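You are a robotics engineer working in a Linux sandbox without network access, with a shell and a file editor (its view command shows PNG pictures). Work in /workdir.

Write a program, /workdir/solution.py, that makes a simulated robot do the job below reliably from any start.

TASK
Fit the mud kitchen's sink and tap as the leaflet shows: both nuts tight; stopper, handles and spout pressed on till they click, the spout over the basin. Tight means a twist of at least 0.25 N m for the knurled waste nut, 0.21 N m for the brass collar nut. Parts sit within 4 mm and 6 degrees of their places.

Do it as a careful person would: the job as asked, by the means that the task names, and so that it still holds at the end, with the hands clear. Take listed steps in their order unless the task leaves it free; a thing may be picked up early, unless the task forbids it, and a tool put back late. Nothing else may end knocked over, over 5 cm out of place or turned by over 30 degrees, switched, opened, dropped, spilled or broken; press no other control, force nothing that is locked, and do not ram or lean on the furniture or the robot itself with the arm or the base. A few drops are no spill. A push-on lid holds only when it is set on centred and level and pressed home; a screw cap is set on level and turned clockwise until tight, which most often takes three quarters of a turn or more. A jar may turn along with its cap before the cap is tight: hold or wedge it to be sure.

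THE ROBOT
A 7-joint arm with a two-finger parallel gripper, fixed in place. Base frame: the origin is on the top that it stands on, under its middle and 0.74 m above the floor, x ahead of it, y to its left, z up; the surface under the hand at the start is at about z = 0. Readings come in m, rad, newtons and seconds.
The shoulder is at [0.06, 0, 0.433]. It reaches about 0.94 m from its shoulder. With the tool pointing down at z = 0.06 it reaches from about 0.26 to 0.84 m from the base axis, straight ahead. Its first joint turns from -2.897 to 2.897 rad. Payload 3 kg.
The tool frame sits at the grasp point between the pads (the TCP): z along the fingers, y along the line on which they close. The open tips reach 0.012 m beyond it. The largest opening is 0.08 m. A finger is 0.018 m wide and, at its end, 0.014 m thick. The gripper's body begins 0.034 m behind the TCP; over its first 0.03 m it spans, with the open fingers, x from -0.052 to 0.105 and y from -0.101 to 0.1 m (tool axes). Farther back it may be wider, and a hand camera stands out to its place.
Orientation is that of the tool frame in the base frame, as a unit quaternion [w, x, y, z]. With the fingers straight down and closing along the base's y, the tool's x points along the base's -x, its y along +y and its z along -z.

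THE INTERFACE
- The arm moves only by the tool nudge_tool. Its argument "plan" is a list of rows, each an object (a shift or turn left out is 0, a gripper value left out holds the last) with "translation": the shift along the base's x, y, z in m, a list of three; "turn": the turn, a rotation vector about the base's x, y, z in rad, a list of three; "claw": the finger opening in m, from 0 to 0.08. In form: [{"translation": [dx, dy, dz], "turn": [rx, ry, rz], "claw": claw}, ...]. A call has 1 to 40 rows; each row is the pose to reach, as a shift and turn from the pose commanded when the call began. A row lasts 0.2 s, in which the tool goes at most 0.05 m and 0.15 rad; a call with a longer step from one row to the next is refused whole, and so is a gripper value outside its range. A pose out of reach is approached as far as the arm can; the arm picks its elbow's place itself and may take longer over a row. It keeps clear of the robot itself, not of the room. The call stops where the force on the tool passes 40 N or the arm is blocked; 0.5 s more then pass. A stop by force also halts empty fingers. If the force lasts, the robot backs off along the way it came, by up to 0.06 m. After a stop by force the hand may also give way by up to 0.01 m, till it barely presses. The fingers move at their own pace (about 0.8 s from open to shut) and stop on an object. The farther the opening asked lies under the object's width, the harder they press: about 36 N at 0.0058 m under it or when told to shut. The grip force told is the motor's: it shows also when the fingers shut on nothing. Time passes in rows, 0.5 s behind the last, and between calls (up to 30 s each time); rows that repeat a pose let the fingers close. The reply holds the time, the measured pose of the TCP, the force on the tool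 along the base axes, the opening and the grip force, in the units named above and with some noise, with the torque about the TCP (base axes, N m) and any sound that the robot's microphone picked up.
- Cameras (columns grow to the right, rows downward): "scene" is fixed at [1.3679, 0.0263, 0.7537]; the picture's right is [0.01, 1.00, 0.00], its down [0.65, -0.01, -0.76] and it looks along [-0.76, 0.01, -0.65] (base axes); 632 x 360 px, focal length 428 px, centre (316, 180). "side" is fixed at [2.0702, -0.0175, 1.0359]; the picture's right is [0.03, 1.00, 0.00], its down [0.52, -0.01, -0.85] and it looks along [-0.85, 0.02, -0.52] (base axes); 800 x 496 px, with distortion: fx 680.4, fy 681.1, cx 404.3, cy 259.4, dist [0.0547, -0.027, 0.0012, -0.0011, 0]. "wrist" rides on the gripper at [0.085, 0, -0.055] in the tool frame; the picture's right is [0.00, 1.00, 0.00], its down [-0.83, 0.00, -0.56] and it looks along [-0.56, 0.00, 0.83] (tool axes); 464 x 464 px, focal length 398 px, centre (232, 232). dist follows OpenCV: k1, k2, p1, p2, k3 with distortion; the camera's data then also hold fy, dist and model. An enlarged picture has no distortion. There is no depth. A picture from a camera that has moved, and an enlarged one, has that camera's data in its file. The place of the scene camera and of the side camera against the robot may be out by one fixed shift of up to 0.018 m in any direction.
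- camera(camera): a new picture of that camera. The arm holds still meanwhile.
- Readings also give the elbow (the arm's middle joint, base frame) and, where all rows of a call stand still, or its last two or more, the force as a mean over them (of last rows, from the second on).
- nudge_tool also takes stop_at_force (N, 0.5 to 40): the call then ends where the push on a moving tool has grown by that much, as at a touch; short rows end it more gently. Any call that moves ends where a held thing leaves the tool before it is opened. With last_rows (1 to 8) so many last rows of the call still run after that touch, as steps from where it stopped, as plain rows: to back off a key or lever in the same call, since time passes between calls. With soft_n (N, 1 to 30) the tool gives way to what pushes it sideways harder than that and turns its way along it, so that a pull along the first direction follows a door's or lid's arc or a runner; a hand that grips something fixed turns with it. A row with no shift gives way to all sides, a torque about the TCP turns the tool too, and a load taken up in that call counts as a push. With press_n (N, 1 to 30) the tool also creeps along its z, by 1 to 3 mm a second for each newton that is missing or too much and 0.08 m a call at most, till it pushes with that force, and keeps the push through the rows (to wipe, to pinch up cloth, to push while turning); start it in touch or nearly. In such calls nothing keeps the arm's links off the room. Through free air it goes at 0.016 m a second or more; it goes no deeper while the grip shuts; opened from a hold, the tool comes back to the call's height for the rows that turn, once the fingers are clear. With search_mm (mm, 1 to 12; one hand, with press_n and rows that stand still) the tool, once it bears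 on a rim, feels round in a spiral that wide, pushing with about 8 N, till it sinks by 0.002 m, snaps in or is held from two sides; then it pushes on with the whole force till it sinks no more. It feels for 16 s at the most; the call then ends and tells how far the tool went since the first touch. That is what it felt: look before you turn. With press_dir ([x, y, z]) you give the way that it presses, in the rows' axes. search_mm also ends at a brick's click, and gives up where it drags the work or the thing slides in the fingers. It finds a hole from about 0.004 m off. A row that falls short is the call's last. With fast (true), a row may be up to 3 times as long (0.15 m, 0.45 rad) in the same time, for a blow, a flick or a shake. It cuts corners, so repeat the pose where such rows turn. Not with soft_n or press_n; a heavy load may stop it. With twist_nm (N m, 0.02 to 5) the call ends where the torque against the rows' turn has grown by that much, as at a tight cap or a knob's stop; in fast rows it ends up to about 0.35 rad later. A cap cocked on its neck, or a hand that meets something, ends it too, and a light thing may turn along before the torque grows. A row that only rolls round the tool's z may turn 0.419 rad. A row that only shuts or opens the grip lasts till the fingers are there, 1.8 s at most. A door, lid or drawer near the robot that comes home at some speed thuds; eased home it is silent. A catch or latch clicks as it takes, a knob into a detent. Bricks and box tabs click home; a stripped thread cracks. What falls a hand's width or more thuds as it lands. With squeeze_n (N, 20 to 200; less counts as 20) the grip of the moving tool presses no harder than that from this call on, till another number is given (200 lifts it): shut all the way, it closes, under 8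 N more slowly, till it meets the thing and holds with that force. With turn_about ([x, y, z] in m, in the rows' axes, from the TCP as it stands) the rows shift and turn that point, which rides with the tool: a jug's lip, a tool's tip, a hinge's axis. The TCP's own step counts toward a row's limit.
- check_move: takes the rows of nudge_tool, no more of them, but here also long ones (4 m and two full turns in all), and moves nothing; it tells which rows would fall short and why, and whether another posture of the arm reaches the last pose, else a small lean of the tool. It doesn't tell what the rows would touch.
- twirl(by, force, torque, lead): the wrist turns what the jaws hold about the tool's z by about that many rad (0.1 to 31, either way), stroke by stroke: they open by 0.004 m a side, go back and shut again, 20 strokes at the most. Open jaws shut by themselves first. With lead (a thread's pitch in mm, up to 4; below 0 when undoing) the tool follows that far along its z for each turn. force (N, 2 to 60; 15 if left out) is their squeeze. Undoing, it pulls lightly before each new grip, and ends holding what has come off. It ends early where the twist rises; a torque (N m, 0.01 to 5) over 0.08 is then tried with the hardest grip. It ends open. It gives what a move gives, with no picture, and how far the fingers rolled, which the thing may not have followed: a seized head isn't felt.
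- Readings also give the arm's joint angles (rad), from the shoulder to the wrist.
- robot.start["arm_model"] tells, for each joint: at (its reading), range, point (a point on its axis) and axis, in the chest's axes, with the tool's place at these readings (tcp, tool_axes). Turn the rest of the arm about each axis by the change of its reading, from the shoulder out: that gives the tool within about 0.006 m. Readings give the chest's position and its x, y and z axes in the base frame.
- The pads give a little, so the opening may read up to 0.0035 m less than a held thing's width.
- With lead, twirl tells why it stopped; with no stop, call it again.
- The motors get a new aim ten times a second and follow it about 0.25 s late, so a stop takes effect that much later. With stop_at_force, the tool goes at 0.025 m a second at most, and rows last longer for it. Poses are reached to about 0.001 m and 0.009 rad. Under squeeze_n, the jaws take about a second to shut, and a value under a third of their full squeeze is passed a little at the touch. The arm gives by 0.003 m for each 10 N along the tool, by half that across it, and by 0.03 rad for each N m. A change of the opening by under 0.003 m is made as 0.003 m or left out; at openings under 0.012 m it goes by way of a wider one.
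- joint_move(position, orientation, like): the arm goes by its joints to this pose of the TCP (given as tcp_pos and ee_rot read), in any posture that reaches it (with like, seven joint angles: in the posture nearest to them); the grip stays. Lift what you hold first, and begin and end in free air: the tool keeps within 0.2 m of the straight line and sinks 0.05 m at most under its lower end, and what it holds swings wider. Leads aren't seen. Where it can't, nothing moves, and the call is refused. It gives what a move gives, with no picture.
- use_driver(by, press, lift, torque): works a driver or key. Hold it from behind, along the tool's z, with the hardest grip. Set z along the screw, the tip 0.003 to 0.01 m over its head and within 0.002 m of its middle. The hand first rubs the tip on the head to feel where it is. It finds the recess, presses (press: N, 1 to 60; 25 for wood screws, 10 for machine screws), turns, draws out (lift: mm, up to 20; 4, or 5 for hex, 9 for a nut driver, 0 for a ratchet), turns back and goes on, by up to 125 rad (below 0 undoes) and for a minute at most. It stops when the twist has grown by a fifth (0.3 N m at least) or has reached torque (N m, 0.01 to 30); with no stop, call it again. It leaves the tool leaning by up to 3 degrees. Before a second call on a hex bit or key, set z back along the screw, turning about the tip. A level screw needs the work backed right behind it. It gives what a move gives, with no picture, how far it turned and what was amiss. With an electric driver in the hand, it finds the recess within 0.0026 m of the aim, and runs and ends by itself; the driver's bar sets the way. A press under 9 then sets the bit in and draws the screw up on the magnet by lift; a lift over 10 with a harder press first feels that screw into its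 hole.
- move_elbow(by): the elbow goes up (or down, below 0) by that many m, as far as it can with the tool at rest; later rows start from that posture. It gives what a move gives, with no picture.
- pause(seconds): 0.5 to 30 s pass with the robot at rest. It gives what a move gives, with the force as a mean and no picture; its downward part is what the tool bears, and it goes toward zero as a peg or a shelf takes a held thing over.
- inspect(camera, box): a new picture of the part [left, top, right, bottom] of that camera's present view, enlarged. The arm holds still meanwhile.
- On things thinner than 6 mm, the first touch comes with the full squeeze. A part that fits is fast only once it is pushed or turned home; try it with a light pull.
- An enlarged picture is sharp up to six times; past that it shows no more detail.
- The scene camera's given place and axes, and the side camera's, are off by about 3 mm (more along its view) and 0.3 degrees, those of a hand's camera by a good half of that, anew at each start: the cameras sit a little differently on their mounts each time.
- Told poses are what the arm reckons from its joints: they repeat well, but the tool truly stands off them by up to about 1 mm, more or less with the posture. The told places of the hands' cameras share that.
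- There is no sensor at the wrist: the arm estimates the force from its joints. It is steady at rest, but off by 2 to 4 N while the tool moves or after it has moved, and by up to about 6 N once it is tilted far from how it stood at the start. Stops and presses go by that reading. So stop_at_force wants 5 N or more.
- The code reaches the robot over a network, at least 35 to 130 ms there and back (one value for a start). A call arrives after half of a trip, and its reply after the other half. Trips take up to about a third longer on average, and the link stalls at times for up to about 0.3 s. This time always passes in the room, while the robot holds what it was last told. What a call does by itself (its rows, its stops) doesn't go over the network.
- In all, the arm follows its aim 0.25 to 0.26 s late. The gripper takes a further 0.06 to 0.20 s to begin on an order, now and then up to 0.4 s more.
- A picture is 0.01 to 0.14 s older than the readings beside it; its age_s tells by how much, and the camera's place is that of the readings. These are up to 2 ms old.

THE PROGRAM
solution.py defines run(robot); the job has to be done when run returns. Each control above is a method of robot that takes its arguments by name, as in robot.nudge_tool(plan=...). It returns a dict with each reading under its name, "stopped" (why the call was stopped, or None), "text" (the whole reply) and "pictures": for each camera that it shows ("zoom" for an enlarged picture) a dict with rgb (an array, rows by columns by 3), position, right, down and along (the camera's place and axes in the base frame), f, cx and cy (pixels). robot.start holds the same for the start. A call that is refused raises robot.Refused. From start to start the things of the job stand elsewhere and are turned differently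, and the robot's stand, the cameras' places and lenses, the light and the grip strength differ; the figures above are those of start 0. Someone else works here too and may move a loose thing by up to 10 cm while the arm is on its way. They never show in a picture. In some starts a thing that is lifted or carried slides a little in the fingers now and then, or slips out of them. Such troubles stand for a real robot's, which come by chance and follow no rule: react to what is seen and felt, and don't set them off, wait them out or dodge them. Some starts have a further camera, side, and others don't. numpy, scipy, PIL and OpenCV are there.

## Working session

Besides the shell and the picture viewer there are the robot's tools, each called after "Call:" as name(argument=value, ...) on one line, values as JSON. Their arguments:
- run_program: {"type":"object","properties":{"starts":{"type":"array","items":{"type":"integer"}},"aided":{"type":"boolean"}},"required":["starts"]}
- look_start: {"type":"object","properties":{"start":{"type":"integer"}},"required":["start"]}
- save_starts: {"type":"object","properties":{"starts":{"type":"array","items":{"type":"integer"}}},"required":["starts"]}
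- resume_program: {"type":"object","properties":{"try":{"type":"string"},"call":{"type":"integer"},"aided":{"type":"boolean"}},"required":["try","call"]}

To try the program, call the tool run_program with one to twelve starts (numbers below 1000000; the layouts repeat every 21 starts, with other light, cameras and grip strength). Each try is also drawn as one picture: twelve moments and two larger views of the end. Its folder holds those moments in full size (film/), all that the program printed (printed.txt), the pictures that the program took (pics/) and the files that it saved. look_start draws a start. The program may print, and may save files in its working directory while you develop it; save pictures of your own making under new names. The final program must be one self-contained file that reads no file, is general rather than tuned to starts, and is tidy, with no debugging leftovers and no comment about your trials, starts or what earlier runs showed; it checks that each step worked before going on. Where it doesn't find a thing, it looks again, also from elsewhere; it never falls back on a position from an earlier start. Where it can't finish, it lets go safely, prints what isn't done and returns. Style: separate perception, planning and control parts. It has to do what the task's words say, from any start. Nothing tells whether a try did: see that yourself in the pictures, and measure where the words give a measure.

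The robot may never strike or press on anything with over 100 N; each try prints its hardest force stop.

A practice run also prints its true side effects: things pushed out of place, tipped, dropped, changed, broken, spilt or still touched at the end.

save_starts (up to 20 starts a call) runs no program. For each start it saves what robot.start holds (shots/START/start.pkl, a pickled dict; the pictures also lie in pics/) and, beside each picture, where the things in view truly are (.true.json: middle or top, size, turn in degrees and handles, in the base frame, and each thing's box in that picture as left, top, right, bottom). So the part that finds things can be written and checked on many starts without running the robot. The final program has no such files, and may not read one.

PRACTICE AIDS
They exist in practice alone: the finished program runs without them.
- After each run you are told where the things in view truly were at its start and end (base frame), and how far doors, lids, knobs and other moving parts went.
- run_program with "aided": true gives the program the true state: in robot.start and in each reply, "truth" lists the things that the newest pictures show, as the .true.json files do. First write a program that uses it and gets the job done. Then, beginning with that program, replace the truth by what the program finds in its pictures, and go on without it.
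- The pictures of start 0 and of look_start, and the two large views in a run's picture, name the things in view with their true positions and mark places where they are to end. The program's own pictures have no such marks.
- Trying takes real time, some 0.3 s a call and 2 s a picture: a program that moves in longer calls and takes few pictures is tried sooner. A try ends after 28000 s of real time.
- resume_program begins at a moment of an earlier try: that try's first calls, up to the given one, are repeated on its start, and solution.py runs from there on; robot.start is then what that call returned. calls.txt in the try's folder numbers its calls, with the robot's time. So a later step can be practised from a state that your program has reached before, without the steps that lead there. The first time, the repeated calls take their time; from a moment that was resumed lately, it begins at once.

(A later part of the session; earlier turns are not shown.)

```bash
cd /workdir; ls; ls dev; wc -l src/*; cat dev/build.sh dev/mk.sh
```

```text
dev
m_scene0.png
m_scene1.png
pics
runs
shots
solution.py
src
start0
tools_show.py
v.png
v0.png
W0.npy
W6.npy
build.sh
c6.npy
dbg.py
e1.py
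e2.py
e3.py
e4.py
e5.py
e6.py
e7.py
e8.py
e9.py
ed.py
gasket.pkl
harness.py
kin1.py
last.sh
lib0.py
lib1.py
m1.py
m10.py
m11.py
m2.py
m3.py
m4.py
m5.py
m6.py
m7.py
m8.py
m9.py
mk.sh
mk6.sh
mont.py
mount0.npy
mount6.npy
n1.py
n10.py
n11.py
n2.py
n3.py
n4.py
n5.py
n6.py
n7.py
n8.py
n9.py
notes.pkl
ov.py
p1.py
p2.py
p3.py
p4.py
p5.py
p6.py
p7.py
plan_all.py
prog.py
q1.py
q10.py
q11.py
q12.py
q13.py
q14.py
q15.py
q16.py
q17.py
q18.py
q19.py
q2.py
q20.py
q21.py
q22.py
q23.py
q24.py
q25.py
q3.py
q4.py
q5.py
q6.py
q7.py
q8.py
q9.py
r1.py
r2.py
rp.py
s.sh
say.txt
scenes.pkl
seal.pkl
stray_43_12.pkl
sum.sh
t.sh
util.py
vis0.py
  250 src/a_geometry.py
  171 src/b_world.py
  234 src/c_perception.py
  327 src/d_finders.py
  414 src/e_planning.py
  160 src/g_control.py
  436 src/h_job.py
 1992 total
cd /workdir; cat src/[a-z]_*.py > dev/prog.py
cd /workdir; sh dev/build.sh; cat dev/prog.py dev/harness.py dev/$1.py > solution.py; python -c "import ast;ast.parse(open('solution.py').read())"
```

```bash
cd /workdir; cat src/a_geometry.py src/b_world.py src/e_planning.py
```

```text
"""Fits the mud kitchen's sink and tap in the order of the leaflet.

Geometry    poses, solids and the shapes of the parts, the worktop and the robot
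Perception  finds shapes in the wrist camera's pictures, by colour first and then by edges
Planning    chooses grips, viewpoints and paths that are in reach and clear of things
Control     moves the arm and the fingers and takes the pictures
The job     the steps of the leaflet, each one checked before the next begins

Poses are 4 x 4 matrices; units are metres, radians and newtons unless a name says otherwise.
"""
import itertools
from dataclasses import dataclass, field
from functools import cached_property

import cv2
import numpy as np
from scipy.ndimage import gaussian_filter1d
from scipy.optimize import least_squares
from scipy.spatial.transform import Rotation

# ======================================================================================
# Geometry
# ======================================================================================

MM = 0.001
EX, EY, UP = np.eye(3)
inv = np.linalg.inv
norm = np.linalg.norm


class Trouble(Exception):
    """Something did not go as planned; the step may look afresh and try again."""


def pose(shift=(0, 0, 0), turn=(0, 0, 0)):
    matrix = np.eye(4)
    matrix[:3, :3] = cv2.Rodrigues(np.array(turn, float))[0]
    matrix[:3, 3] = shift
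    return matrix


def poses(changes):
    """A stack of poses from rows of six numbers: a shift and a turn."""
    matrices = np.tile(np.eye(4), (len(changes), 1, 1))
    matrices[:, :3, :3], matrices[:, :3, 3] = Rotation.from_rotvec(changes[:, 3:]).as_matrix(), changes[:, :3]
    return matrices


def level(position, yaw=0.0):
    return pose(position, (0, 0, yaw))


def place(frame):
    return frame[..., :3, 3]


def shifted(frame, shift):
    return pose(shift) @ frame


def carry(frame, points):
    """The points, given in the frame (or in each of a stack of frames), in the outer frame."""
    return points @ np.swapaxes(frame[..., :3, :3], -1, -2) + frame[..., None, :3, 3]


def spot(frame, x=0.0, y=0.0, z=0.0):
    return (frame @ (x, y, z, 1))[:3]


def turn_between(first, second):
    return Rotation.from_matrix(second[:3, :3] @ first[:3, :3].T).as_rotvec()


def blend(first, second, share):
    """The pose that lies this share of the way from the first to the second."""
    result = pose(turn=share * turn_between(first, second)) @ first
    result[:3, 3] = place(first) + share * (place(second) - place(first))
    return result


def yaw_of(frame):
    return np.arctan2(frame[1, 0], frame[0, 0])


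def tilt_of(frame):
    return np.arccos(min(1.0, abs(frame[2, 2])))


def wrap(angle, period=2 * np.pi):
    return (angle + period / 2) % period - period / 2


def unit(vectors):
    return vectors / np.maximum(norm(vectors, axis=-1, keepdims=True), 1e-12)


def heading(angle):
    return np.stack([np.cos(angle), np.sin(angle), np.zeros_like(angle)], -1)


def apart(first, second):
    """The level distance between two points."""
    return norm((np.asarray(first) - second)[..., :2], axis=-1)


def hand_down(position, yaw=0.0, pitch=0.0, roll=0.0):
    """A tool pose with the fingers down and the camera looking along the yaw.

    Pitch leans the hand away from its camera's side, roll leans it towards a finger."""
    upright = level(position, yaw) @ np.diag([-1.0, 1, -1, 1])
    return upright @ pose(turn=(roll, 0, 0)) @ pose(turn=(0, pitch, 0))


@dataclass
class Solid:
    """A box, widened all round its z axis by a radius and drilled along it by a bore."""
    low: np.ndarray
    high: np.ndarray
    radius: float = 0.0
    bore: float = 0.0
    frame: np.ndarray = field(default_factory=pose)

    def at(self, frame):
        return Solid(self.low, self.high, self.radius, self.bore, frame @ self.frame)

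    def ball(self):
        """The middle and the radius of a ball that holds the solid."""
        half = (self.high - self.low) / 2
        return spot(self.frame, *(self.low + half)), np.hypot(norm(half[:2]) + self.radius, half[2])

    def corners(self):
        rim = self.radius * heading(np.arange(12) * np.pi / 6)
        corners = np.array(list(itertools.product(*zip(self.low, self.high))))
        return carry(self.frame, (corners[:, None] + rim).reshape(-1, 3))

    def distance(self, points):
        local = (points - place(self.frame)) @ self.frame[:3, :3]
        x, y, z = np.moveaxis(np.maximum(self.low - local, local - self.high), -1, 0)
        side = np.hypot(x.clip(0), y.clip(0)) + np.maximum(x, y).clip(max=0) - self.radius
        if self.bore:
            side = np.maximum(side, self.bore - np.hypot(local[..., 0], local[..., 1]))
        return np.hypot(side.clip(0), z.clip(0)) + np.maximum(side, z).clip(max=0)

    def skin(self, pitch):
        """Points on the solid, about a pitch apart."""
        def span(low, high):
            return np.linspace(low, high, 1 + int(np.ceil((high - low) / pitch)))

        if self.radius:
            rings = [r * heading(span(0, 2 * np.pi * r) / r) for r in span(max(self.bore, MM), self.radius)]
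            points = np.vstack([np.vstack(rings) + z * UP for z in span(self.low[2], self.high[2])])
        else:
            points = np.array(list(itertools.product(*map(span, self.low, self.high))))
        points = carry(self.frame, points)
        return points[np.abs(self.distance(points)) < 0.1 * MM]


def box(xs, ys, zs, bore=0.0):
    """A box from three ranges in mm."""
    low, high = np.sort([xs, ys, zs]).T * MM
    return Solid(low, high, bore=bore * MM)


def drum(radius, zs, bore=0.0, at=(0, 0)):
    """An upright cylinder or ring, in mm."""
    return Solid(UP * zs[0] * MM, UP * zs[1] * MM, radius * MM, bore * MM, pose(np.r_[at, 0] * MM))


def rod(radius, start, end):
    """A cylinder between two points, in mm."""
    along = np.subtract(end, start)
    turn = Rotation.align_vectors([along], [UP])[0].as_rotvec()
    return drum(radius, (0, norm(along))).at(pose(np.multiply(start, MM), turn))


def distance_to(solids, points, within):
    """Each point's distance from the nearest solid, as far as it lies under `within`."""
    flat = points.reshape(-1, 3)
    nearest = np.full(len(flat), float(within))
    low, high = flat.min(0), flat.max(0)
    for solid in solids:
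        middle, reach = solid.ball()
        if norm(middle - middle.clip(low, high)) < reach + within:
            near = np.flatnonzero(((flat - middle) ** 2).sum(1) < (reach + within) ** 2)
            nearest[near] = np.minimum(nearest[near], solid.distance(flat[near]))
    return nearest.reshape(points.shape[:-1])


# An edge is a list of rows: a point, the direction there and, for a tube's outline, its radius.

def circle(radius, z, at=(0, 0), tube=0.0):
    angles = np.linspace(0, 2 * np.pi, int(np.clip(4 * radius, 24, 120)), endpoint=False)
    return np.c_[(radius * heading(angles) + (*at, z)) * MM, heading(angles + np.pi / 2), 0 * angles + tube * MM]


def line(*corners, tube=0.0, pitch=3.0):
    rows = []
    for start, end in zip(corners, corners[1:]):
        along = np.subtract(end, start)
        count = int(np.clip(norm(along) / pitch, 1, 40))
        rows += [[*(start + along * (i + 0.5) / count) * MM, *unit(along), tube * MM] for i in range(count)]
    return np.array(rows)


def frame_edges(xs, ys, z, tube=0.0):
    return line(*[(xs[i], ys[j], z) for i, j in ((0, 0), (1, 0), (1, 1), (0, 1), (0, 0))], tube=tube)


@dataclass
class Shape:
    """What a thing looks like, with the origin in the middle of its foot."""
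    solids: list
    edges: list
    colour: str = ""
    top: float = 0.0          # height of the face that shows its colour
    period: float = 0.0       # the turn after which it looks the same; 0 for round things
    reversible: bool = False  # it is the same either way up

    def solids_at(self, frame):
        return [solid.at(frame) for solid in self.solids]

    def edges_at(self, frame):
        return [np.c_[carry(frame, rows[:, :3]), rows[:, 3:6] @ frame[:3, :3].T, rows[:, 6]] for rows in self.edges]

    def skin(self, pitch=8 * MM):
        return np.vstack([solid.skin(pitch) for solid in self.solids])

    def surface(self, count):
        """So many points spread over the outside, and the outward directions there."""
        skin = self.skin(2 * MM)
        skin = skin[np.random.default_rng(0).permutation(len(skin))[:8 * count]]
        probes = skin[:, None] + 0.3 * MM * np.vstack([np.eye(3), -np.eye(3)])
        depths = distance_to(self.solids, probes, MM)
        outer = depths.max(1) > 0.15 * MM
        return skin[outer][:count], unit(depths[:, :3] - depths[:, 3:])[outer][:count]

    @cached_property
    def ball(self):
        """The shape's middle, and how far it reaches from there."""
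        skin = self.skin()
        middle = (skin.min(0) + skin.max(0)) / 2
        return middle, norm(skin - middle, axis=1).max()

    def squared(self, frame):
        """Of the poses that look the same, one with z upwards and, if it is round, with y level."""
        if self.reversible and frame[2, 2] < 0:
            frame = frame @ pose(self.top * UP, np.pi * EX)
        if not self.period:
            frame = frame @ level((0, 0, 0), np.arctan2(frame[2, 1], frame[2, 0]))
        return frame


STEM_PITCH = 58
HOLES = (-STEM_PITCH, 0, STEM_PITCH)


def nut_shape(radius, bore, height, colour):
    """A knurled ring whose rims are chamfered."""
    solids = [drum(radius - 0.3, (1, height - 0.8), bore + 0.2), drum(radius - 1, (0, height), bore + 1.2)]
    rims = ((radius - 0.8, height), (radius, height - 0.8), (bore + 1, height), (bore, height - 1), (radius - 0.2, 1))
    return Shape(solids, [circle(r, z) for r, z in rims], colour, height * MM, reversible=True)


def plate_solids(zs, bores, inset=0.0):
    """The gasket or the bridge: a bar with a hole for each of the three stems."""
    spans = ((inset - 22, 29), (-29, 29), (-29, 22 - inset))
    return [box(xs, (inset - 19, 19 - inset), zs, bore + inset).at(pose((x * MM, 0, 0)))
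            for x, xs, bore in zip(HOLES, spans, bores)]


def gasket_shape():
    """Of its rounded edges only the outline shows."""
    bores, heights = (7, 9.9, 7), (1.1, 3.9)
    edges = [frame_edges((-78.9, 78.9), (-17.9, 17.9), z, tube=1.1) for z in heights]
    edges += [circle(bore + 1.1, z, (x, 0), tube=1.1) for x, bore in zip(HOLES, bores) for z in heights]
    return Shape(plate_solids(heights, bores) + plate_solids((0, 5), bores, 0.9), edges, "black", 0.005, np.pi, True)


def bridge_shape():
    """Its holes are chamfered."""
    bores = (6.7, 9.7, 6.7)
    edges = [frame_edges((-80, 80), (-19, 19), z) for z in (0, 20)]
    edges += [circle(r, z, (x, 0)) for x, bore in zip(HOLES, bores) for r, z in ((bore + 1.1, 20), (bore, 18.9))]
    return Shape(plate_solids((0, 20), np.add(bores, 0.55)), edges, "steel", 0.02, np.pi, True)


def handle_shape(colour):
    """A hub with a cross of four arms, whose edges are rounded."""
    corners = [(y, z) for y in (-3.5, 3.5) for z in (17, 22.5)]
    arm = [((11, *corner), (20, *corner)) for corner in corners]
    arm += [((20, *corners[i]), (20, *corners[j])) for i, j in ((0, 1), (1, 3), (3, 2), (2, 0))]
    edges = [line(*carry(level((0, 0, 0), k * np.pi / 2), np.array(ends)), tube=2, pitch=1.5)
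             for k in range(4) for ends in arm]
    solids = [drum(10.8, (0, 11)), drum(9.5, (11, 24)), drum(8.7, (24, 26)),
              box((-21.3, 21.3), (-4.8, 4.8), (15.7, 23.9)), box((-4.8, 4.8), (-21.3, 21.3), (15.7, 23.9))]
    return Shape(solids, edges + [circle(11, 1), circle(9, 26)], colour, 0.024, np.pi / 2)


def spout_shape():
    """The origin is under the socket and the nozzle lies along +x."""
    bend = np.linspace(0, np.pi / 2, 5)
    path = ([(0, 0, 31)] + [(37 - 37 * np.cos(a), 0, 70.5 + 37 * np.sin(a)) for a in bend]
            + [(67 + 18 * np.sin(a), 0, 89.5 + 18 * np.cos(a)) for a in bend] + [(85, 0, 73)])
    solids = [drum(11.7, (0, 19)), drum(8.5, (19, 31)), drum(9, (60, 72), at=(85, 0))]
    edges = [line(*path, tube=8), line((0, 0, 1), (0, 0, 18), tube=12, pitch=1.5),
             line((85, 0, 61), (85, 0, 71), tube=9.3, pitch=1.5), circle(12, 0), circle(12, 19.3),
             circle(9, 28.5), circle(9.3, 60, (85, 0)), circle(9.3, 72, (85, 0))]
    return Shape(solids + [rod(7.6, a, b) for a, b in zip(path, path[1:])], edges, "steel", 0.112, 2 * np.pi)


SHAPES = {
    "basin": Shape([drum(90.7, (59, 60.5), 80), drum(80, (45, 59), 77), drum(76.5, (30, 45), 73.5),
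                    drum(73, (15, 30), 70), drum(69, (2.5, 15), 66), drum(65, (0, 2.5), 13.5)],
                   [circle(91, 60.2), circle(79.5, 60), circle(13.3, 2)], "steel", 0.06),
    "seal": Shape([drum(24, (1, 3), 13.2), drum(23.1, (0, 4), 14.1)],
                  [circle(r, z, tube=1.1) for r in (22.9, 14.3) for z in (1.1, 2.9)], "red", 0.004, reversible=True),
    "waste nut": nut_shape(23, 12.3, 18, "steel"),
    "stopper": Shape([drum(8.5, (0, 7)), drum(16.6, (7, 11.8)), drum(7.4, (11.8, 26)), drum(5.6, (26, 29))],
                     [circle(17, 7.3), circle(16.8, 12), circle(5.9, 29),
                      line((0, 0, 13), (0, 0, 26), tube=7.7, pitch=1.5)], "black", 0.012),
    "gasket": gasket_shape(),
    "bridge": bridge_shape(),
    "collar nut": nut_shape(16, 9.25, 13, "brass"),
    "red handle": handle_shape("red"),
    "blue handle": handle_shape("blue"),
    "spout": spout_shape(),
}

# Between the fingers, which close along its y, the seal is oval.
SQUEEZED_SEAL = Shape(SHAPES["seal"].solids, [rows * (1, 0.94, 1, 1, 1, 1, 1) for rows in SHAPES["seal"].edges],
                      "red", 0.004)

# The seal is handed out on a wooden rest, the gasket and the spout on a wooden board.
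REST_HEIGHT = {"seal": 0.0154, "gasket": 0.020, "spout": 0.0104}
SEAL_REST = [drum(50, (0, 8)), drum(30, (8, 16))]
BOARD = [box((-105, 105), (-50, 50), (0, 10))] + [box((x - 4, x + 4), (-7, 48), (10, 20)) for x in (-10, 50)]
SPOUT_ON_BOARD = pose((-0.081, -0.028, REST_HEIGHT["spout"]), (0, 0.03, 0))
BOARD_WITH_SPOUT = Shape(
    BOARD + SHAPES["spout"].solids_at(SPOUT_ON_BOARD),
    [frame_edges((-105, 105), (-50, 50), 10)] + SHAPES["spout"].edges_at(SPOUT_ON_BOARD),
    "no table", 0.01, 2 * np.pi)

# The leaflet leans back from its front edge, which lies along y; it faces +x.
LEAFLET_TOP = (-153, 265)
LEAFLET = Shape(
    [box((-193, 0), (-210, 210), (0, 6))]
    + [box((-193 + 30 * k / 8, LEAFLET_TOP[0] * k / 8 - 6), (-210, 210), (33 * k, 33 * k + 33)) for k in range(8)],
    [line((0, -210, 0), (0, 210, 0), (LEAFLET_TOP[0], 210, LEAFLET_TOP[1]),
          (LEAFLET_TOP[0], -210, LEAFLET_TOP[1]), (0, -210, 0))], period=2 * np.pi)


# The worktop's frame: the origin is on the table under the drain, x points to the front
# and y to the side of the blue dot.
DECK = 94
STEM_LINE = -136
DOTS = {"red": -100, "blue": 100}
DOT_RADIUS = 7.8
DECK_X, DECK_Y = (-174, 106), (-160, 160)
STEMS = (-STEM_PITCH, STEM_PITCH)

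WORKTOP = Shape(
    [box(DECK_X, DECK_Y, (76, DECK), bore=81.5), box(DECK_X, DECK_Y, (0, 76), bore=100),
< truncated lines 363-576 >
... @ pose(turn=(np.sign(place(grip) @ grip[:3, 1]) * BASIN_SAG, 0, 0))
    if name in PLATES and abs(grip[1, 1]) > 0.9:
        return moved(grip, pose(place(grip)), (0, 0, 0, 0, 0, np.arctan(grip[0, 1] / grip[1, 1])))
    return grip


def side_grips(name):
    """The ways to hold a part that has fallen over, from all round each line that it can be pinched on."""
    height = SHAPES[name].top
    plate = [pose((x, y, height / 2), turn) for x in (-0.029, 0.029)
             for y, turn in ((0, (0, 0, 0)), (-0.009, np.pi / 2 * EX), (0.009, np.pi / 2 * EX))]
    cross = [level(z * UP, yaw) for z in (0.006, 0.02) for yaw in (np.pi / 4, -np.pi / 4)]
    pinches = {"basin": [], "gasket": plate, "bridge": plate, "red handle": cross, "blue handle": cross,
               "stopper": [pose(0.0095 * UP)],
               "spout": [level(0.052 * UP, np.pi / 2), pose((0.048, 0, 0.1075), np.pi / 2 * EX)]}
    return [(50 * back + 30 * abs(pinch[0, 3]),
             pinch @ level((0, 0, 0), turn) @ pose(turn=lean * EY) @ pose(-back * UP))
            for pinch in pinches.get(name, [pose(height / 2 * UP)]) for turn in (0, np.pi)
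            for lean in np.arange(0, 2 * np.pi, np.pi / 18) for back in (0.001, 0.005, 0.008)]


def rough_grips(name, frame):
    """Level grips on a small part from every side, however it lies. They only serve to move it."""
    middle, radius = SHAPES[name].ball
    return [(10 + abs(lean) + 100 * rise, inv(frame) @ hand_down(spot(frame, *middle) + rise * UP, yaw, lean))
            for yaw in np.arange(0, 2 * np.pi, np.pi / 8) for lean in (0, 0.3, 0.6, 0.9) for rise in (0.003, 0.009)
            if radius < 0.035]


def is_upright(name, grip):
    """Whether the tool stands on the part's axis and holds it well, as it must for turning or pressing it."""
    return (tilt_of(grip) < 0.05 and apart(place(grip), 0) < (5 if name == "spout" else 2.5) * MM
            and grip[2, 3] / MM < PARTS[name].grip + 3)


def unrest(name, frames):
    """The angle between the poses and the way that the part should be set down: the spout flat, the others upright."""
    up = frames[..., 2, 1 if name == "spout" else 2]
    return np.arccos(np.clip(np.abs(up) if name == "spout" or SHAPES[name].reversible else up, -1, 1))


def ways_to_set_down(name, grip):
    """For a part in that grip: the cost, and the tool's pose over the origin, for each lean of the hand.

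    The part comes as near to the table as the hand lets it."""
    load = carry(inv(grip), SHAPES[name].skin())
    part_low = carry(LEANS, load)[..., 2].min(1)
    hand_low = carry(LEANS, hand_skin(PARTS[name].opening * MM))[..., 2].min(1)
    fall = (part_low - hand_low + 2 * MM).clip(0)
    costs = unrest(name, LEANS @ inv(grip)) + 30 * fall + 0.1 * np.arccos(-LEANS[:, 2, 2]) ** 2
    tools = LEANS.copy()
    tools[:, :3, 3] = -carry(LEANS, load).mean(1) * (1, 1, 0) + np.outer(fall - part_low, UP)
    return costs, tools


def hops(postures):
    """The indices that cut a route into short pieces, each of them straight in the joints."""
    bends = 1 + np.flatnonzero(np.abs(np.diff(postures, 2, axis=0)).max(1) > 1e-6)
    corners = [0, *bends, len(postures) - 1]
    return [round(index) for first, last in zip(corners, corners[1:])
            for index in np.linspace(first, last, 2 + (last - first) // 16)[1:]]


class Planner:
    def __init__(self, start):
        self.arm = Kinematics(start)
        self.shunned = []         # tool poses that the hand did not get to

    def clearance(self, joints, skin, solids):
        """For each posture, the gap between the solids and the hand's skin or the arm."""
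        hand = distance_to([*solids, *ROBOT_STAND], carry(self.arm.forward(joints)[0], skin), FAR).min(1)
        return np.minimum(hand, self.link_clearance(joints, solids))

    def link_clearance(self, joints, solids):
        return distance_to([*solids, TABLE], self.arm.link_balls(joints), FAR + LINK_RADIUS).min(1) - LINK_RADIUS

    def is_followed(self, postures, solids):
        """Whether the arm keeps near enough to the postures when it is led by the tool."""
        joints = self.arm.follow(postures)
        return (np.abs(joints - postures).max() < 0.9 and self.arm.slack(joints).min() > 0
                and self.link_clearance(joints, solids).min() > 0.01)

    def via(self, end, height):
        """Joints that hold the tool at the height, as nearly over its place at the end's joints as they can."""
        tool = self.arm.forward(end[None])[0][0]
        outward = heading(self.arm.azimuth(place(tool)))
        rise = max(0, height - tool[2, 3]) * UP
        shifts = np.arange(-0.24, 0.25, 0.02)
        tools = np.array([shifted(tool, rise + shift * outward) for shift in shifts])
        margins = np.array([0.1, 0.1, 0.1, 0.15, 0.3, 0.15, 0.3])
        low, high = self.arm.limits[:, 0] + margins, self.arm.limits[:, 1] - margins
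        low[3] = STRAIGHTEST_ELBOW + margins[3]
        joints = self.arm.solve(tools, end)[0].clip(low, high)
        missed = norm(place(self.arm.forward(joints)[0]) - place(tools), axis=1)
        return joints[np.argmin(np.abs(shifts) + 10 * missed)]

    def route(self, start, posture, goal, skin, solids):
        """Postures from start to goal, with their clearances, over the lowest way that is free."""
        last, slack = self.arm.solve([goal])
        if slack[0] < 0:
            raise Trouble("a place is out of reach")
        ends = np.vstack([self.arm.solve([start], posture)[0], last])
        gaps = self.clearance(ends, skin, solids)
        lowest = min(start[2, 3], goal[2, 3])
        best = None
        for height in [None] + list(np.arange(lowest + 0.03, 0.52, 0.035)):
            stations = ends if height is None else [ends[0], *(self.via(end, height) for end in ends), ends[1]]
            joints = np.vstack([np.linspace(a, b, 2 + int(np.abs(b - a).max() / 0.03))[:-1]
                                for a, b in zip(stations, stations[1:])] + [ends[1]])
            points = place(self.arm.forward(joints)[0])
            gap = self.clearance(joints, skin, solids)
            needed = np.min([g - MM + 0.15 * norm(points - place(end), axis=1)
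                             for g, end in zip(gaps, (start, goal))], axis=0).clip(max=PATH_CLEARANCE)
            spare = (gap - needed).min()
            if best is None or spare > best[0]:
                best = spare, joints, gap
            if spare >= 0:
                break
        spare, joints, gap = best
        if spare < 0 and gap.min() < min(5 * MM, gaps.min() - MM):
            raise Trouble("no way is free")
        return joints, gap

    def choose(self, options, skin, solids, gap, accept=lambda index: True):
        """The index of the best of the options (cost, tool poses) that is in reach, clear of
        the solids by the gap and accepted; None if there is none."""
        if not options:
            return None
        counts = np.cumsum([0] + [len(tools) for _, tools in options])
        joints, slack = self.arm.solve([tool for _, tools in options for tool in tools])
        slack = np.minimum.reduceat(slack, counts[:-1])
        twist = np.maximum.reduceat(np.abs(joints[:, 4]), counts[:-1])
        costs = np.array([cost for cost, _ in options]) + 2 * ramp(slack, 0.3, 0) ** 2 + 1.5 * ramp(twist, 1.1, 1.7)
        best, lowest = None, np.inf
        for index in np.argsort(costs):
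            if slack[index] >= JOINT_SLACK and costs[index] < lowest:
                least = self.clearance(joints[counts[index]:counts[index + 1]], skin, solids).min()
                cost = costs[index] + ramp(least, gap + 0.015, gap)
                if least >= gap and cost < lowest and accept(index):
                    best, lowest = index, cost
        return best

    def effort(self, start, tools):
        """A small cost for the way that the joints have to go."""
        joints = self.arm.solve([start, *tools])[0]
        return 0.1 * np.abs(joints[1:] - joints[0]).max(1)

    def nearest(self, start, tools, skin, solids):
        """Of like tool poses, the one that suits the arm best."""
        best = self.choose([(effort, [tool]) for effort, tool in zip(self.effort(start, tools), tools)], skin, solids, 0)
        if best is None:
            raise Trouble("a place is out of reach")
        return tools[best]

    def viewpoint(self, start, mount, target, distance, solids, screens, bearing=None, slant=0.0):
        """A tool pose whose camera looks at the target from the distance: if it can, along the
        bearing and slanted that much from straight down."""
        tools, costs = [], []
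        camera_tilt = tilt_of(mount)
        for yaw in np.arange(0, 2 * np.pi, np.pi / 8) + (bearing or 0.0):
            for lean in slant + np.array([0, -0.2, 0.2, -0.4, 0.4]):
                tool = hand_down((0, 0, 0), yaw, camera_tilt - lean)
                camera = tool @ mount
                tools.append(shifted(tool, target - distance * camera[:3, 2] - place(camera)))
                costs.append(3 * abs(lean - slant) + (0 if bearing is None else 1.5 * abs(wrap(yaw - bearing))))
        costs = costs + self.effort(start, tools)

        def in_sight(index):
            sight = np.linspace(target, place(tools[index] @ mount), 40)[10:]
            return distance_to(screens + ROBOT_STAND, sight, 0.01).min() >= 0.01

        best = self.choose([(c, [t]) for c, t in zip(costs, tools)], hand_skin(0.08), solids, PATH_CLEARANCE, in_sight)
        if best is None:
            raise Trouble("no viewpoint is in reach")
        return tools[best]

    def failures_at(self, tool):
        return sum(norm(place(tool) - place(other)) < 0.015 and norm(turn_between(tool, other)) < 0.3
                   for other in self.shunned)

    def grip(self, start, scene, name, choices, accept):
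        """The best of the grips (cost, tool pose in the part's frame) that takes the part where it lies
        and is accepted; None if there is none."""
        frame, opening = scene.parts[name], PARTS[name].opening * MM
        skin = hand_skin(opening)
        choices = [(cost, grip) for cost, grip in choices if carry(frame @ grip, skin)[:, 2].min() > GRIP_GAP]
        tools = [frame @ grip for _, grip in choices]
        options = [(cost + effort + 4 * self.failures_at(tool),
                    [tool, tool @ pose(-APPROACH * UP), shifted(tool, LIFT * UP)])
                   for (cost, _), effort, tool in zip(choices, self.effort(start, tools), tools)]
        solids = [solid for solid in scene.solids(name) if solid is not TABLE]
        best = self.choose(options, skin, solids, GRIP_GAP, lambda index: accept(tools[index], choices[index][1]))
        return None if best is None else choices[best][1]

    def grip_to_fix(self, start, scene, name):
        choices = [(cost, grip) for cost, grip in grips(name) if is_upright(name, grip)]
        return self.grip(start, scene, name, choices, lambda tool, grip: True)

    def grip_to_set_on(self, start, scene, name):
        def reaches_seat(tool, grip):
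            return self.seat(tool, scene, name, settled(name, grip)) is not None

        def turns_freely(tool, grip):
            skin = carry(shifted(tool, 5 * MM * UP) @ inv(settled(name, grip)), SHAPES[name].skin())
            return distance_to(scene.solids(name), skin, 0.01).min() > 3 * MM and reaches_seat(tool, grip)

        if scene.parts[name][2, 2] < np.cos(0.5):
            choices = self.fallen_grips(scene, name) if name in ("basin", "spout") else []
            return self.grip(start, scene, name, choices, reaches_seat)
        grip = self.grip(start, scene, name, grips(name), reaches_seat)
        return self.grip(start, scene, name, skewed_grips(name), turns_freely) if grip is None else grip

    def grip_to_set_down(self, start, scene, name):
        choices = [(cost + 5 * ways_to_set_down(name, grip)[0].min(), grip)
                   for cost, grip in self.fallen_grips(scene, name)]
        return self.grip(start, scene, name, choices,
                         lambda tool, grip: self.rest(tool, scene, name, grip) is not None)

    @staticmethod
    def fallen_grips(scene, name):
        """The grips that come from above, close about level and keep the open hand off the part."""
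        frame, skin = scene.parts[name], SHAPES[name].skin(4 * MM)
        hand = HAND + finger_solids(PARTS[name].opening * MM)
        choices = side_grips(name) + rough_grips(name, frame) or grips(name)
        return [(cost + 0.3 * tilt_of(frame @ grip) ** 2, grip) for cost, grip in choices
                if (frame @ grip)[2, 2] < -np.cos(1.1) and abs((frame @ grip)[2, 1]) < 0.6
                and distance_to(hand, carry(inv(grip), skin), 0.01).min() > 2 * MM]

    def rest(self, start, scene, name, grip):
        """The tool's pose that sets the held part down on a free spot of the table; None if there is none."""
        costs, tools = ways_to_set_down(name, grip)
        solids, radius = [solid for solid in scene.solids(name) if solid is not TABLE], SHAPES[name].ball[1]
        options = []
        for point, room in zip(scene.bare_spots, distance_to(solids, np.array(scene.bare_spots), 0.2)):
            awkward = 2 * abs(apart(point, self.arm.shoulder) - 0.55) + 2 * ramp(room, radius + 0.04, radius)
            for index in np.argsort(costs)[:4]:
                for turn in np.arange(-np.pi, np.pi, np.pi / 4):
                    tool = level(point, self.arm.azimuth(point) + turn) @ tools[index]
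                    options.append((5 * costs[index] + awkward + 0.3 * abs(np.sin(turn)),
                                    [tool, tool @ pose(-0.05 * UP), shifted(tool, LIFT * UP)]))
        skin = hand_skin(PARTS[name].opening * MM, carry(inv(grip), SHAPES[name].skin()))
        best = self.choose(options, skin, solids, 0.012)
        return None if best is None else options[best][1][0]

    def seat(self, start, scene, name, grip):
        """Of the part's like poses on its seat, the one that suits the arm best; None if none does."""
        turns = np.arange(0, 2 * np.pi - 0.01, SHAPES[name].period or np.pi / 8)
        cant = pose(turn=PARTS[name].cant * unit(np.cross(place(grip), UP)))
        seats = [scene.seat(name, PARTS[name].set_on) @ level((0, 0, 0), turn) @ cant for turn in turns]
        return self.best_seat(start, scene, name, grip, seats, 0)

    def best_seat(self, start, scene, name, grip, seats, gap):
        part = PARTS[name]
        rise = (part.over - part.set_on) * MM + HOVER
        efforts = self.effort(start, [seat @ grip for seat in seats])
        options = [(effort, [shifted(seat @ grip, height * UP) for height in (0.004, rise)])
                   for effort, seat in zip(efforts, seats)]
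        opening = part.width if name == "basin" else part.opening
        best = self.choose(options, hand_skin(opening * MM), scene.solids(name), gap)
        return None if best is None else seats[best]
```

```bash
cd /workdir; sed -n '105,200p' src/b_world.py; sed -n '1,150p' src/e_planning.py
```

```text
STEM_LINE = -136
DOTS = {"red": -100, "blue": 100}
DOT_RADIUS = 7.8
DECK_X, DECK_Y = (-174, 106), (-160, 160)
STEMS = (-STEM_PITCH, STEM_PITCH)

WORKTOP = Shape(
    [box(DECK_X, DECK_Y, (76, DECK), bore=81.5), box(DECK_X, DECK_Y, (0, 76), bore=100),
     drum(26, (0, 35.5)), drum(12, (35.5, 51)), drum(8, (DECK, 116), at=(STEM_LINE, 0)),
     drum(9, (116, 135), at=(STEM_LINE, 0)), drum(6, (135, 151), at=(STEM_LINE, 0))]
    + [drum(r, zs, at=(STEM_LINE, y)) for y in STEMS for r, zs in ((6, (DECK, 124)), (4, (124, 134)))]
    + [drum(DOT_RADIUS, (DECK, DECK + 0.1), at=(STEM_LINE, y)) for y in DOTS.values()],
    [circle(DOT_RADIUS, DECK, (STEM_LINE, y)) for y in DOTS.values()]
    + [line((STEM_LINE, y, 98), (STEM_LINE, y, 121), tube=6) for y in STEMS]
    + [line((STEM_LINE, y, 125), (STEM_LINE, y, 133), tube=4, pitch=1) for y in STEMS]
    + [line((STEM_LINE, 0, 137), (STEM_LINE, 0, 150), tube=6, pitch=1)]
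    + [circle(81.5, DECK), circle(26, 35.5), circle(8.7, 51), frame_edges(DECK_X, DECK_Y, DECK)])


@dataclass
class Part:
    """Where a part belongs and how it is held, in mm. Heights are those of its foot."""
    seat: tuple               # its place at the end, in the worktop's frame
    over: float               # the top of what it goes over or into
    entry: float              # where the close fit begins
    set_on: float             # how far down it goes without force
    grip: float               # the TCP's height above its foot
    opening: float            # of the fingers before they shut on it
    width: float              # that the fingers read when they hold it
    fixing: str = "release"
    turn: float = 0.0         # of its seat against the worktop
    torque: float = 0.0       # N m, with a margin over what counts as tight
    preload: float = 10.0     # the push that brings a nut down to its thread
    cant: float = 0.0         # it goes in tipped away from the fingers by this angle


PARTS = {
    "basin": Part((0, 0, 36), DECK, 63, 59, 46.5, 45, 4.5, "centre", cant=0.1),
    "seal": Part((0, 0, 38.5), 51, 51, 50, 13.3, 65, 43.4),
    "waste nut": Part((0, 0, 43), 51, 52, 51, 21, 62, 44, "screw", torque=0.35, preload=26),
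    "stopper": Part((0, 0, 54), 61, 61, 55.5, 27, 48, 14.5, "click"),
    "gasket": Part((STEM_LINE, 0, DECK), 151, 135, 132, 6, 56, 37, "flatten", np.pi / 2),
    "bridge": Part((STEM_LINE, 0, 99), 151, 135, 99, 23, 60, 37.5, turn=np.pi / 2),
    "collar nut": Part((STEM_LINE, 0, 119), 151, 135, 128, 14, 50, 30.5, "screw", torque=0.3),
    "red handle": Part((STEM_LINE, STEMS[0], 122), 134, 134, 123.5, 20, 60, 32, "click"),
    "blue handle": Part((STEM_LINE, STEMS[1], 122), 134, 134, 123.5, 20, 60, 32, "click"),
    "spout": Part((STEM_LINE, 0, 134.5), 151, 151, 136, 83, 50, 15, "click"),
}

PLATES = ("gasket", "bridge")

TABLE = box((-2000, 2000), (-2000, 2000), (-50, 0))
ROBOT_STAND = [box((-210, 149), (-130, 221), (66, 103)), drum(85, (0, 520), at=(60, 0)),
               drum(38, (0, 1200), at=(-170, 170))]

# The hand, in the tool's frame: body, counterweight, camera with its arm, flange with its lug, cable.
HAND = [box((-19, 19), (-102, 102), (-106, -34)), box((-52, -19), (-16, 16), (-82, -46)),
        box((75, 111), (-18, 18), (-85, -49)), box((19, 75), (-12, 12), (-100, -70)),
        drum(47, (-150, -106)), box((-33, 33), (-103, -30), (-150, -106)), box((-15, 15), (45, 107), (-128, -85))]


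def finger_solids(opening):
    """The two fingers in the tool's frame."""
    half = opening / MM / 2
    return [box((-wide, wide), (side * (half + inner), side * (half + outer)), zs) for side in (-1, 1)
            for wide, inner, outer, zs in ((9.5, 0, 14.5, (-7, 12)), (10, 3, 20, (-22, -7)),
                                           (10.5, 3, 25.5, (-35, -22)))]


# ======================================================================================
# Planning
# ======================================================================================

class Kinematics:
    """The arm's joints, for whole stacks of postures."""

    def __init__(self, start):
        model = start["arm_model"]
        chest = np.array(start["chest position"])
        self.zero, self.limits = np.array(model["at"]), np.array(model["range"])
        self.points, self.axes = np.array(model["point"]) + chest, unit(np.array(model["axis"]))
        self.tool = tool_pose(start)
        self.shoulder = self.points[0]

    def forward(self, joints):
        """The tool's poses, and each joint's axis and a point on it."""
        turn, shift = np.tile(np.eye(3), (len(joints), 1, 1)), np.zeros((len(joints), 3))
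        axes, points = [], []
        for axis, point, angle in zip(self.axes, self.points, (joints - self.zero).T):
            axes.append(turn @ axis)
            points.append(turn @ point + shift)
            turn = turn @ Rotation.from_rotvec(np.outer(angle, axis)).as_matrix()
            shift = points[-1] - turn @ point
        frames = np.tile(np.eye(4), (len(joints), 1, 1))
        frames[:, :3, :3], frames[:, :3, 3] = turn, shift
        return frames @ self.tool, np.stack(axes, 1), np.stack(points, 1)

    def azimuth(self, points):
        return np.arctan2(points[..., 1] - self.shoulder[1], points[..., 0] - self.shoulder[0])

    def correction(self, joints, tools, elbow_free):
        """The least change of the joints that takes them to the tool poses, and the poses' errors."""
        reached, axes, points = self.forward(joints)
        turn = Rotation.from_matrix(tools[:, :3, :3] @ np.swapaxes(reached[:, :3, :3], 1, 2)).as_rotvec()
        error = np.c_[place(tools) - place(reached), turn]
        slopes = np.concatenate([np.cross(axes, place(reached)[:, None] - points), axes], 2)
        slopes[:, 2] *= elbow_free
        step = slopes @ np.linalg.solve(np.swapaxes(slopes, 1, 2) @ slopes + 2e-4 * np.eye(6), error[..., None])
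        return step[..., 0] / np.maximum(1, np.abs(step).max(1) / 0.4), np.abs(error).max(1)

    def slack(self, joints):
        """How far each posture stays from the joints' ends."""
        slack = np.minimum(joints - self.limits[:, 0], self.limits[:, 1] - joints)
        return np.minimum(slack.min(1), joints[:, 3] - STRAIGHTEST_ELBOW)

    def solve(self, tools, seed=None):
        """Joints for each tool pose, and their slack (below 0: out of reach).

        They are the ones nearest to the seed, or else the ones with the elbow upright."""
        tools = np.asarray(tools)
        azimuth = self.azimuth(place(tools) - 0.21 * tools[:, :3, 2])
        middle = self.limits[6].mean() if seed is None else seed[6]
        roll = middle + wrap(azimuth - np.arctan2(-tools[:, 0, 1], tools[:, 1, 1]) - middle)
        joints = np.c_[azimuth, np.tile([0.4, 0, 2.0, 0, 0.8], (len(tools), 1)), roll]
        if seed is not None:
            joints[:] = seed
        for _ in range(30):
            step, error = self.correction(joints, tools, False)
            if error.max() < 1e-4:
                break
            joints += step
        joints[:, 6] = middle + wrap(joints[:, 6] - middle)
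        return joints, np.where(error < 5e-4, self.slack(joints), -1.0)

    def follow(self, postures):
        """The joints that the arm takes when it is only told where the tool is in these postures.

        It moves them as little as it can; so the elbow drifts, and a nearly straight wrist may flip over."""
        joints = [postures[0]]
        for tool in self.forward(postures[1:])[0]:
            joints.append(joints[-1] + self.correction(joints[-1][None], tool[None], True)[0][0])
        return np.array(joints)

    def link_balls(self, joints):
        """Middles of balls of LINK_RADIUS that cover the forearm and the wrist."""
        tools, axes, points = self.forward(joints)
        elbow, wrist, across = points[:, 3], points[:, 5], axes[:, 5]
        balls = [wrist + share * (elbow - wrist) + side * across
                 for share in (0, 0.15, 0.3, 0.45) for side in (-0.005, 0.07)]
        balls += [wrist + share * (elbow - wrist) for share in (0.6, 0.8, 1)]
        balls += [place(tools) - back * tools[:, :3, 2] for back in (0.17, 0.21, 0.24)]
        return np.stack(balls, 1)


def tool_pose(reading):
    w, x, y, z = reading["ee_rot"]
    return pose(reading["tcp_pos"], Rotation.from_quat([x, y, z, w]).as_rotvec())


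STRAIGHTEST_ELBOW = 0.54
LINK_RADIUS = 0.06
JOINT_SLACK = 0.06
FAR = 0.08                # clearances beyond this are not told apart
PATH_CLEARANCE = 0.02
HAND_SKIN = np.vstack([solid.skin(10 * MM) for solid in HAND])
NO_LOAD = np.zeros((0, 3))


def hand_skin(opening, load=NO_LOAD):
    return np.vstack([HAND_SKIN, load] + [solid.skin(5 * MM) for solid in finger_solids(opening)])


GRIP_GAP = -0.5 * MM
APPROACH = 0.06           # from this far back the hand looks at a part before it takes it
LIFT = 0.04
HOVER = 0.015             # from this far over its seat a part is lined up
BASIN_WALL = 0.245        # its slope
BASIN_SAG = 0.087
FINGERTIP = 0.012
LEANS = np.array([hand_down((0, 0, 0), 0, pitch, roll) for pitch in np.arange(-0.7, 1.01, 0.1)
                  for roll in (0, -0.25, 0.25, -0.7, 0.7)])


def grips(name):
    """The ways to hold a part from above: a cost and the tool's pose in the part's frame."""
    height = PARTS[name].grip * MM
    leans = (0, 0.2, -0.2, 0.4, -0.4, 0.6, -0.6, 0.8, -0.8)
    around = np.arange(0, 2 * np.pi, np.pi / 12)
    if name == "basin":
        return [(4 * abs(lean), level((0, 0, 0), turn) @ hand_down((0.0766, 0, height), -side * np.pi / 2, lean,
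                                                                   side * BASIN_WALL))
                for turn in around for side in (-1, 1) for lean in leans[:5]]
    if name == "spout":
        riser = [(3 * abs(lean), hand_down((0.002, 0, height), yaw, lean * np.cos(yaw)))
                 for yaw in (0, np.pi) for lean in leans if lean >= 0]
        return riser + [(1.5 + abs(lean) + abs(roll), hand_down((0.048, 0, 0.1075), yaw, lean, roll))
                        for yaw in (0, np.pi) for lean in leans[:7] for roll in leans]
    yaws = (0, np.pi) if name in PLATES else around[3::6] if "handle" in name else around
    shifts = {"gasket": (0, 0.05, -0.05, 0.06, -0.06, 0.07, -0.07), "bridge": (0, 0.03, -0.03)}.get(name, (0,))
    return top_grips(name, yaws, shifts, leans)


def top_grips(name, yaws, shifts, leans):
    height = PARTS[name].grip * MM
    highest = SHAPES[name].skin()[:, 2].max() + FINGERTIP - 3.5 * MM
    rises = [0] + [rise for rise in (0.0035, 0.007) if height + rise <= highest]
    return [(3 * abs(lean) + 10 * abs(shift) + 300 * rise,
             hand_down((shift, 0, height + rise + FINGERTIP * (np.cos(lean) - 1) + 0.0095 * abs(np.sin(lean))),
                       yaw, lean))
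            for yaw, shift, lean, rise in itertools.product(yaws, shifts, leans, rises)]


def skewed_grips(name):
    """A plate in a tight corner can be taken askew."""
    yaws = [yaw + skew for yaw in (0, np.pi) for skew in (-0.3, -0.15, 0.15, 0.3) if name in PLATES]
    return top_grips(name, yaws, np.arange(-0.06, 0.061, 0.01), (0, 0.1, -0.1, 0.2, -0.2, 0.4, -0.4, 0.6, -0.6))
```

```bash
cd /workdir; cat src/g_control.py
```

```text
# ======================================================================================
# Control
# ======================================================================================

ARM_GIVE = 0.3 * MM       # along the tool, for each newton


class Hand:
    """The robot's controls, in poses. `aim` is the pose that was last commanded."""

    def __init__(self, robot):
        self.robot = robot
        self.reading = robot.start
        self.aim = self.tool
        picture = robot.start["pictures"]["wrist"]
        axes = Rotation.from_matrix(np.c_[picture["right"], picture["down"], picture["along"]])
        self.mount = inv(self.tool) @ pose(picture["position"], axes.as_rotvec())
        self.clicks = 0

    @property
    def tool(self):
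        return tool_pose(self.reading)

    @property
    def joints(self):
        return np.array(self.reading["joint angles"])

    @property
    def opening(self):
        return self.reading["gripper_width"]

    @property
    def push(self):
        """The force that the tool bears on with, along the fingers."""
        return -self.tool[:3, 2] @ self.reading["wrist_force"]

    def call(self, control, **arguments):
        try:
            self.reading = getattr(self.robot, control)(**arguments)
        except self.robot.Refused as refusal:
            raise Trouble(f"{control} was refused: {refusal}") from None
        self.clicks += any(sound in str(self.reading.get("heard", "")) for sound in ("snap", "click"))
        return self.reading["stopped"]

    def look(self):
        self.call("pause", seconds=0.5)
        return View(self.robot.camera(camera="wrist")["pictures"]["wrist"], self.tool, self.opening, self.mount)

    def rows(self, tools, claw=None):
        grip = {} if claw is None else {"claw": float(claw)}
        return [{"translation": (place(tool) - place(self.aim)).tolist(),
                 "turn": turn_between(self.aim, tool).tolist(), **grip} for tool in tools]

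    def run(self, tools, claw=None, **options):
        """Runs through the poses, one row each. Returns why it was stopped, if it was."""
        tools = list(tools)
        while tools:
            count = 1
            while count < min(40, len(tools)) and norm(turn_between(self.aim, tools[count])) < 2.6:
                count += 1
            stopped = self.call("nudge_tool", plan=self.rows(tools[:count], claw), **options)
            self.aim, tools = tools[count - 1], tools[count:]
            if stopped or "out of reach" in self.reading["text"]:
                self.aim = self.tool
                return stopped or "out of reach"
        return None

    def line(self, goal, step, claw=None, **options):
        """Goes straight to the goal, by at most that step in each row."""
        count = max(norm(place(goal) - place(self.aim)) / step, norm(turn_between(self.aim, goal)) / 0.08)
        shares = np.linspace(0, 1, 2 + int(count))[1:]
        return self.run([blend(self.aim, goal, share) for share in shares], claw, **options)

    def glide(self, goal, step=0.015, claw=None):
        """A straight move through air that is known to be free."""
        stopped = self.line(goal, step, claw)
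        if stopped:
            raise Trouble(f"a move was stopped: {stopped}")

    def follow(self, tools, gaps, claw=None):
        """Follows a planned route, the more slowly the nearer it passes things."""
        steps = np.clip(0.008 + 0.45 * gaps, 0.01, 0.04)
        rows, last = [], self.aim
        for tool, ahead, step in zip(tools, tools[1:], steps):
            if norm(place(ahead) - place(last)) > step or norm(turn_between(last, ahead)) > 3.2 * step:
                rows.append(tool)
                last = tool
        stopped = self.run(rows + list(tools[-1:]), claw)
        if stopped:
            raise Trouble(f"a move was stopped: {stopped}")

    def swing(self, goal, joints):
        """Goes by the joints to the goal, into the given posture. Returns False if the robot declines."""
        x, y, z, w = Rotation.from_matrix(goal[:3, :3]).as_quat().tolist()
        try:
            stopped = self.call("joint_move", position=place(goal).tolist(), orientation=[w, x, y, z],
                                like=joints.tolist())
        except Trouble:
            return False
        self.aim = self.tool if stopped else goal
        if stopped:
            raise Trouble(f"a move was stopped: {stopped}")
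        return True

    def lower(self, goal, step, force):
        """Goes down step by step until the tool is at the goal, taking out the arm's sideways
        error on the way. Returns False if it meets that force first."""
        for _ in range(40):
            way = place(goal) - place(self.tool)
            if way[2] > -0.7 * MM:
                return True
            change = np.r_[0.6 * way[:2], max(way[2], -step), 0.6 * turn_between(self.tool, goal)]
            if self.line(moved(self.aim, pose(place(self.aim)), change), 0.004, stop_at_force=force):
                return False
            if self.push > force + 2:
                return False
        return False

    def sink(self, depth, force, step=0.004):
        """Goes straight down by the depth, or until the force grows by that much."""
        return self.line(shifted(self.aim, -depth * UP), step, stop_at_force=force)

    def rise(self, height):
        self.glide(shifted(self.aim, height * UP), 0.008)

    def fingers(self, opening):
        if abs(opening - self.opening) > MM or opening == 0:
            self.run([self.aim] * 4, opening)

    def press(self, force):
        """Pushes on along the fingers with that force."""
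        self.run([self.aim] * 8, press_n=force)
        self.aim = self.tool

    def feel_in(self, force, width):
        """Bears on a rim and feels round, within that many mm, for the place where the part sinks."""
        self.run([self.aim] * 4, press_n=force, search_mm=width)
        self.aim = self.tool

    def yield_to_force(self):
        """Moves with whatever presses on the tool."""
        for _ in range(4):
            force = np.array(self.reading["wrist_force"])
            if norm(force) > 10:
                self.run([shifted(self.aim, 0.4 * ARM_GIVE * force)] * 2)

    def ease(self):
        """Takes back the push along the fingers, so that they can open without a jolt."""
        for _ in range(4):
            if self.push > 6:
                self.run([self.aim @ pose(-0.8 * ARM_GIVE * (self.push - 2) * UP)] * 2)
        self.aim = self.tool

    def twirl(self, torque, lead):
        """Turns a nut down its thread. Returns why it was stopped, if it was."""
        stopped = self.call("twirl", by=25, force=15, torque=torque, lead=lead)
        self.aim = self.tool
        return stopped
```

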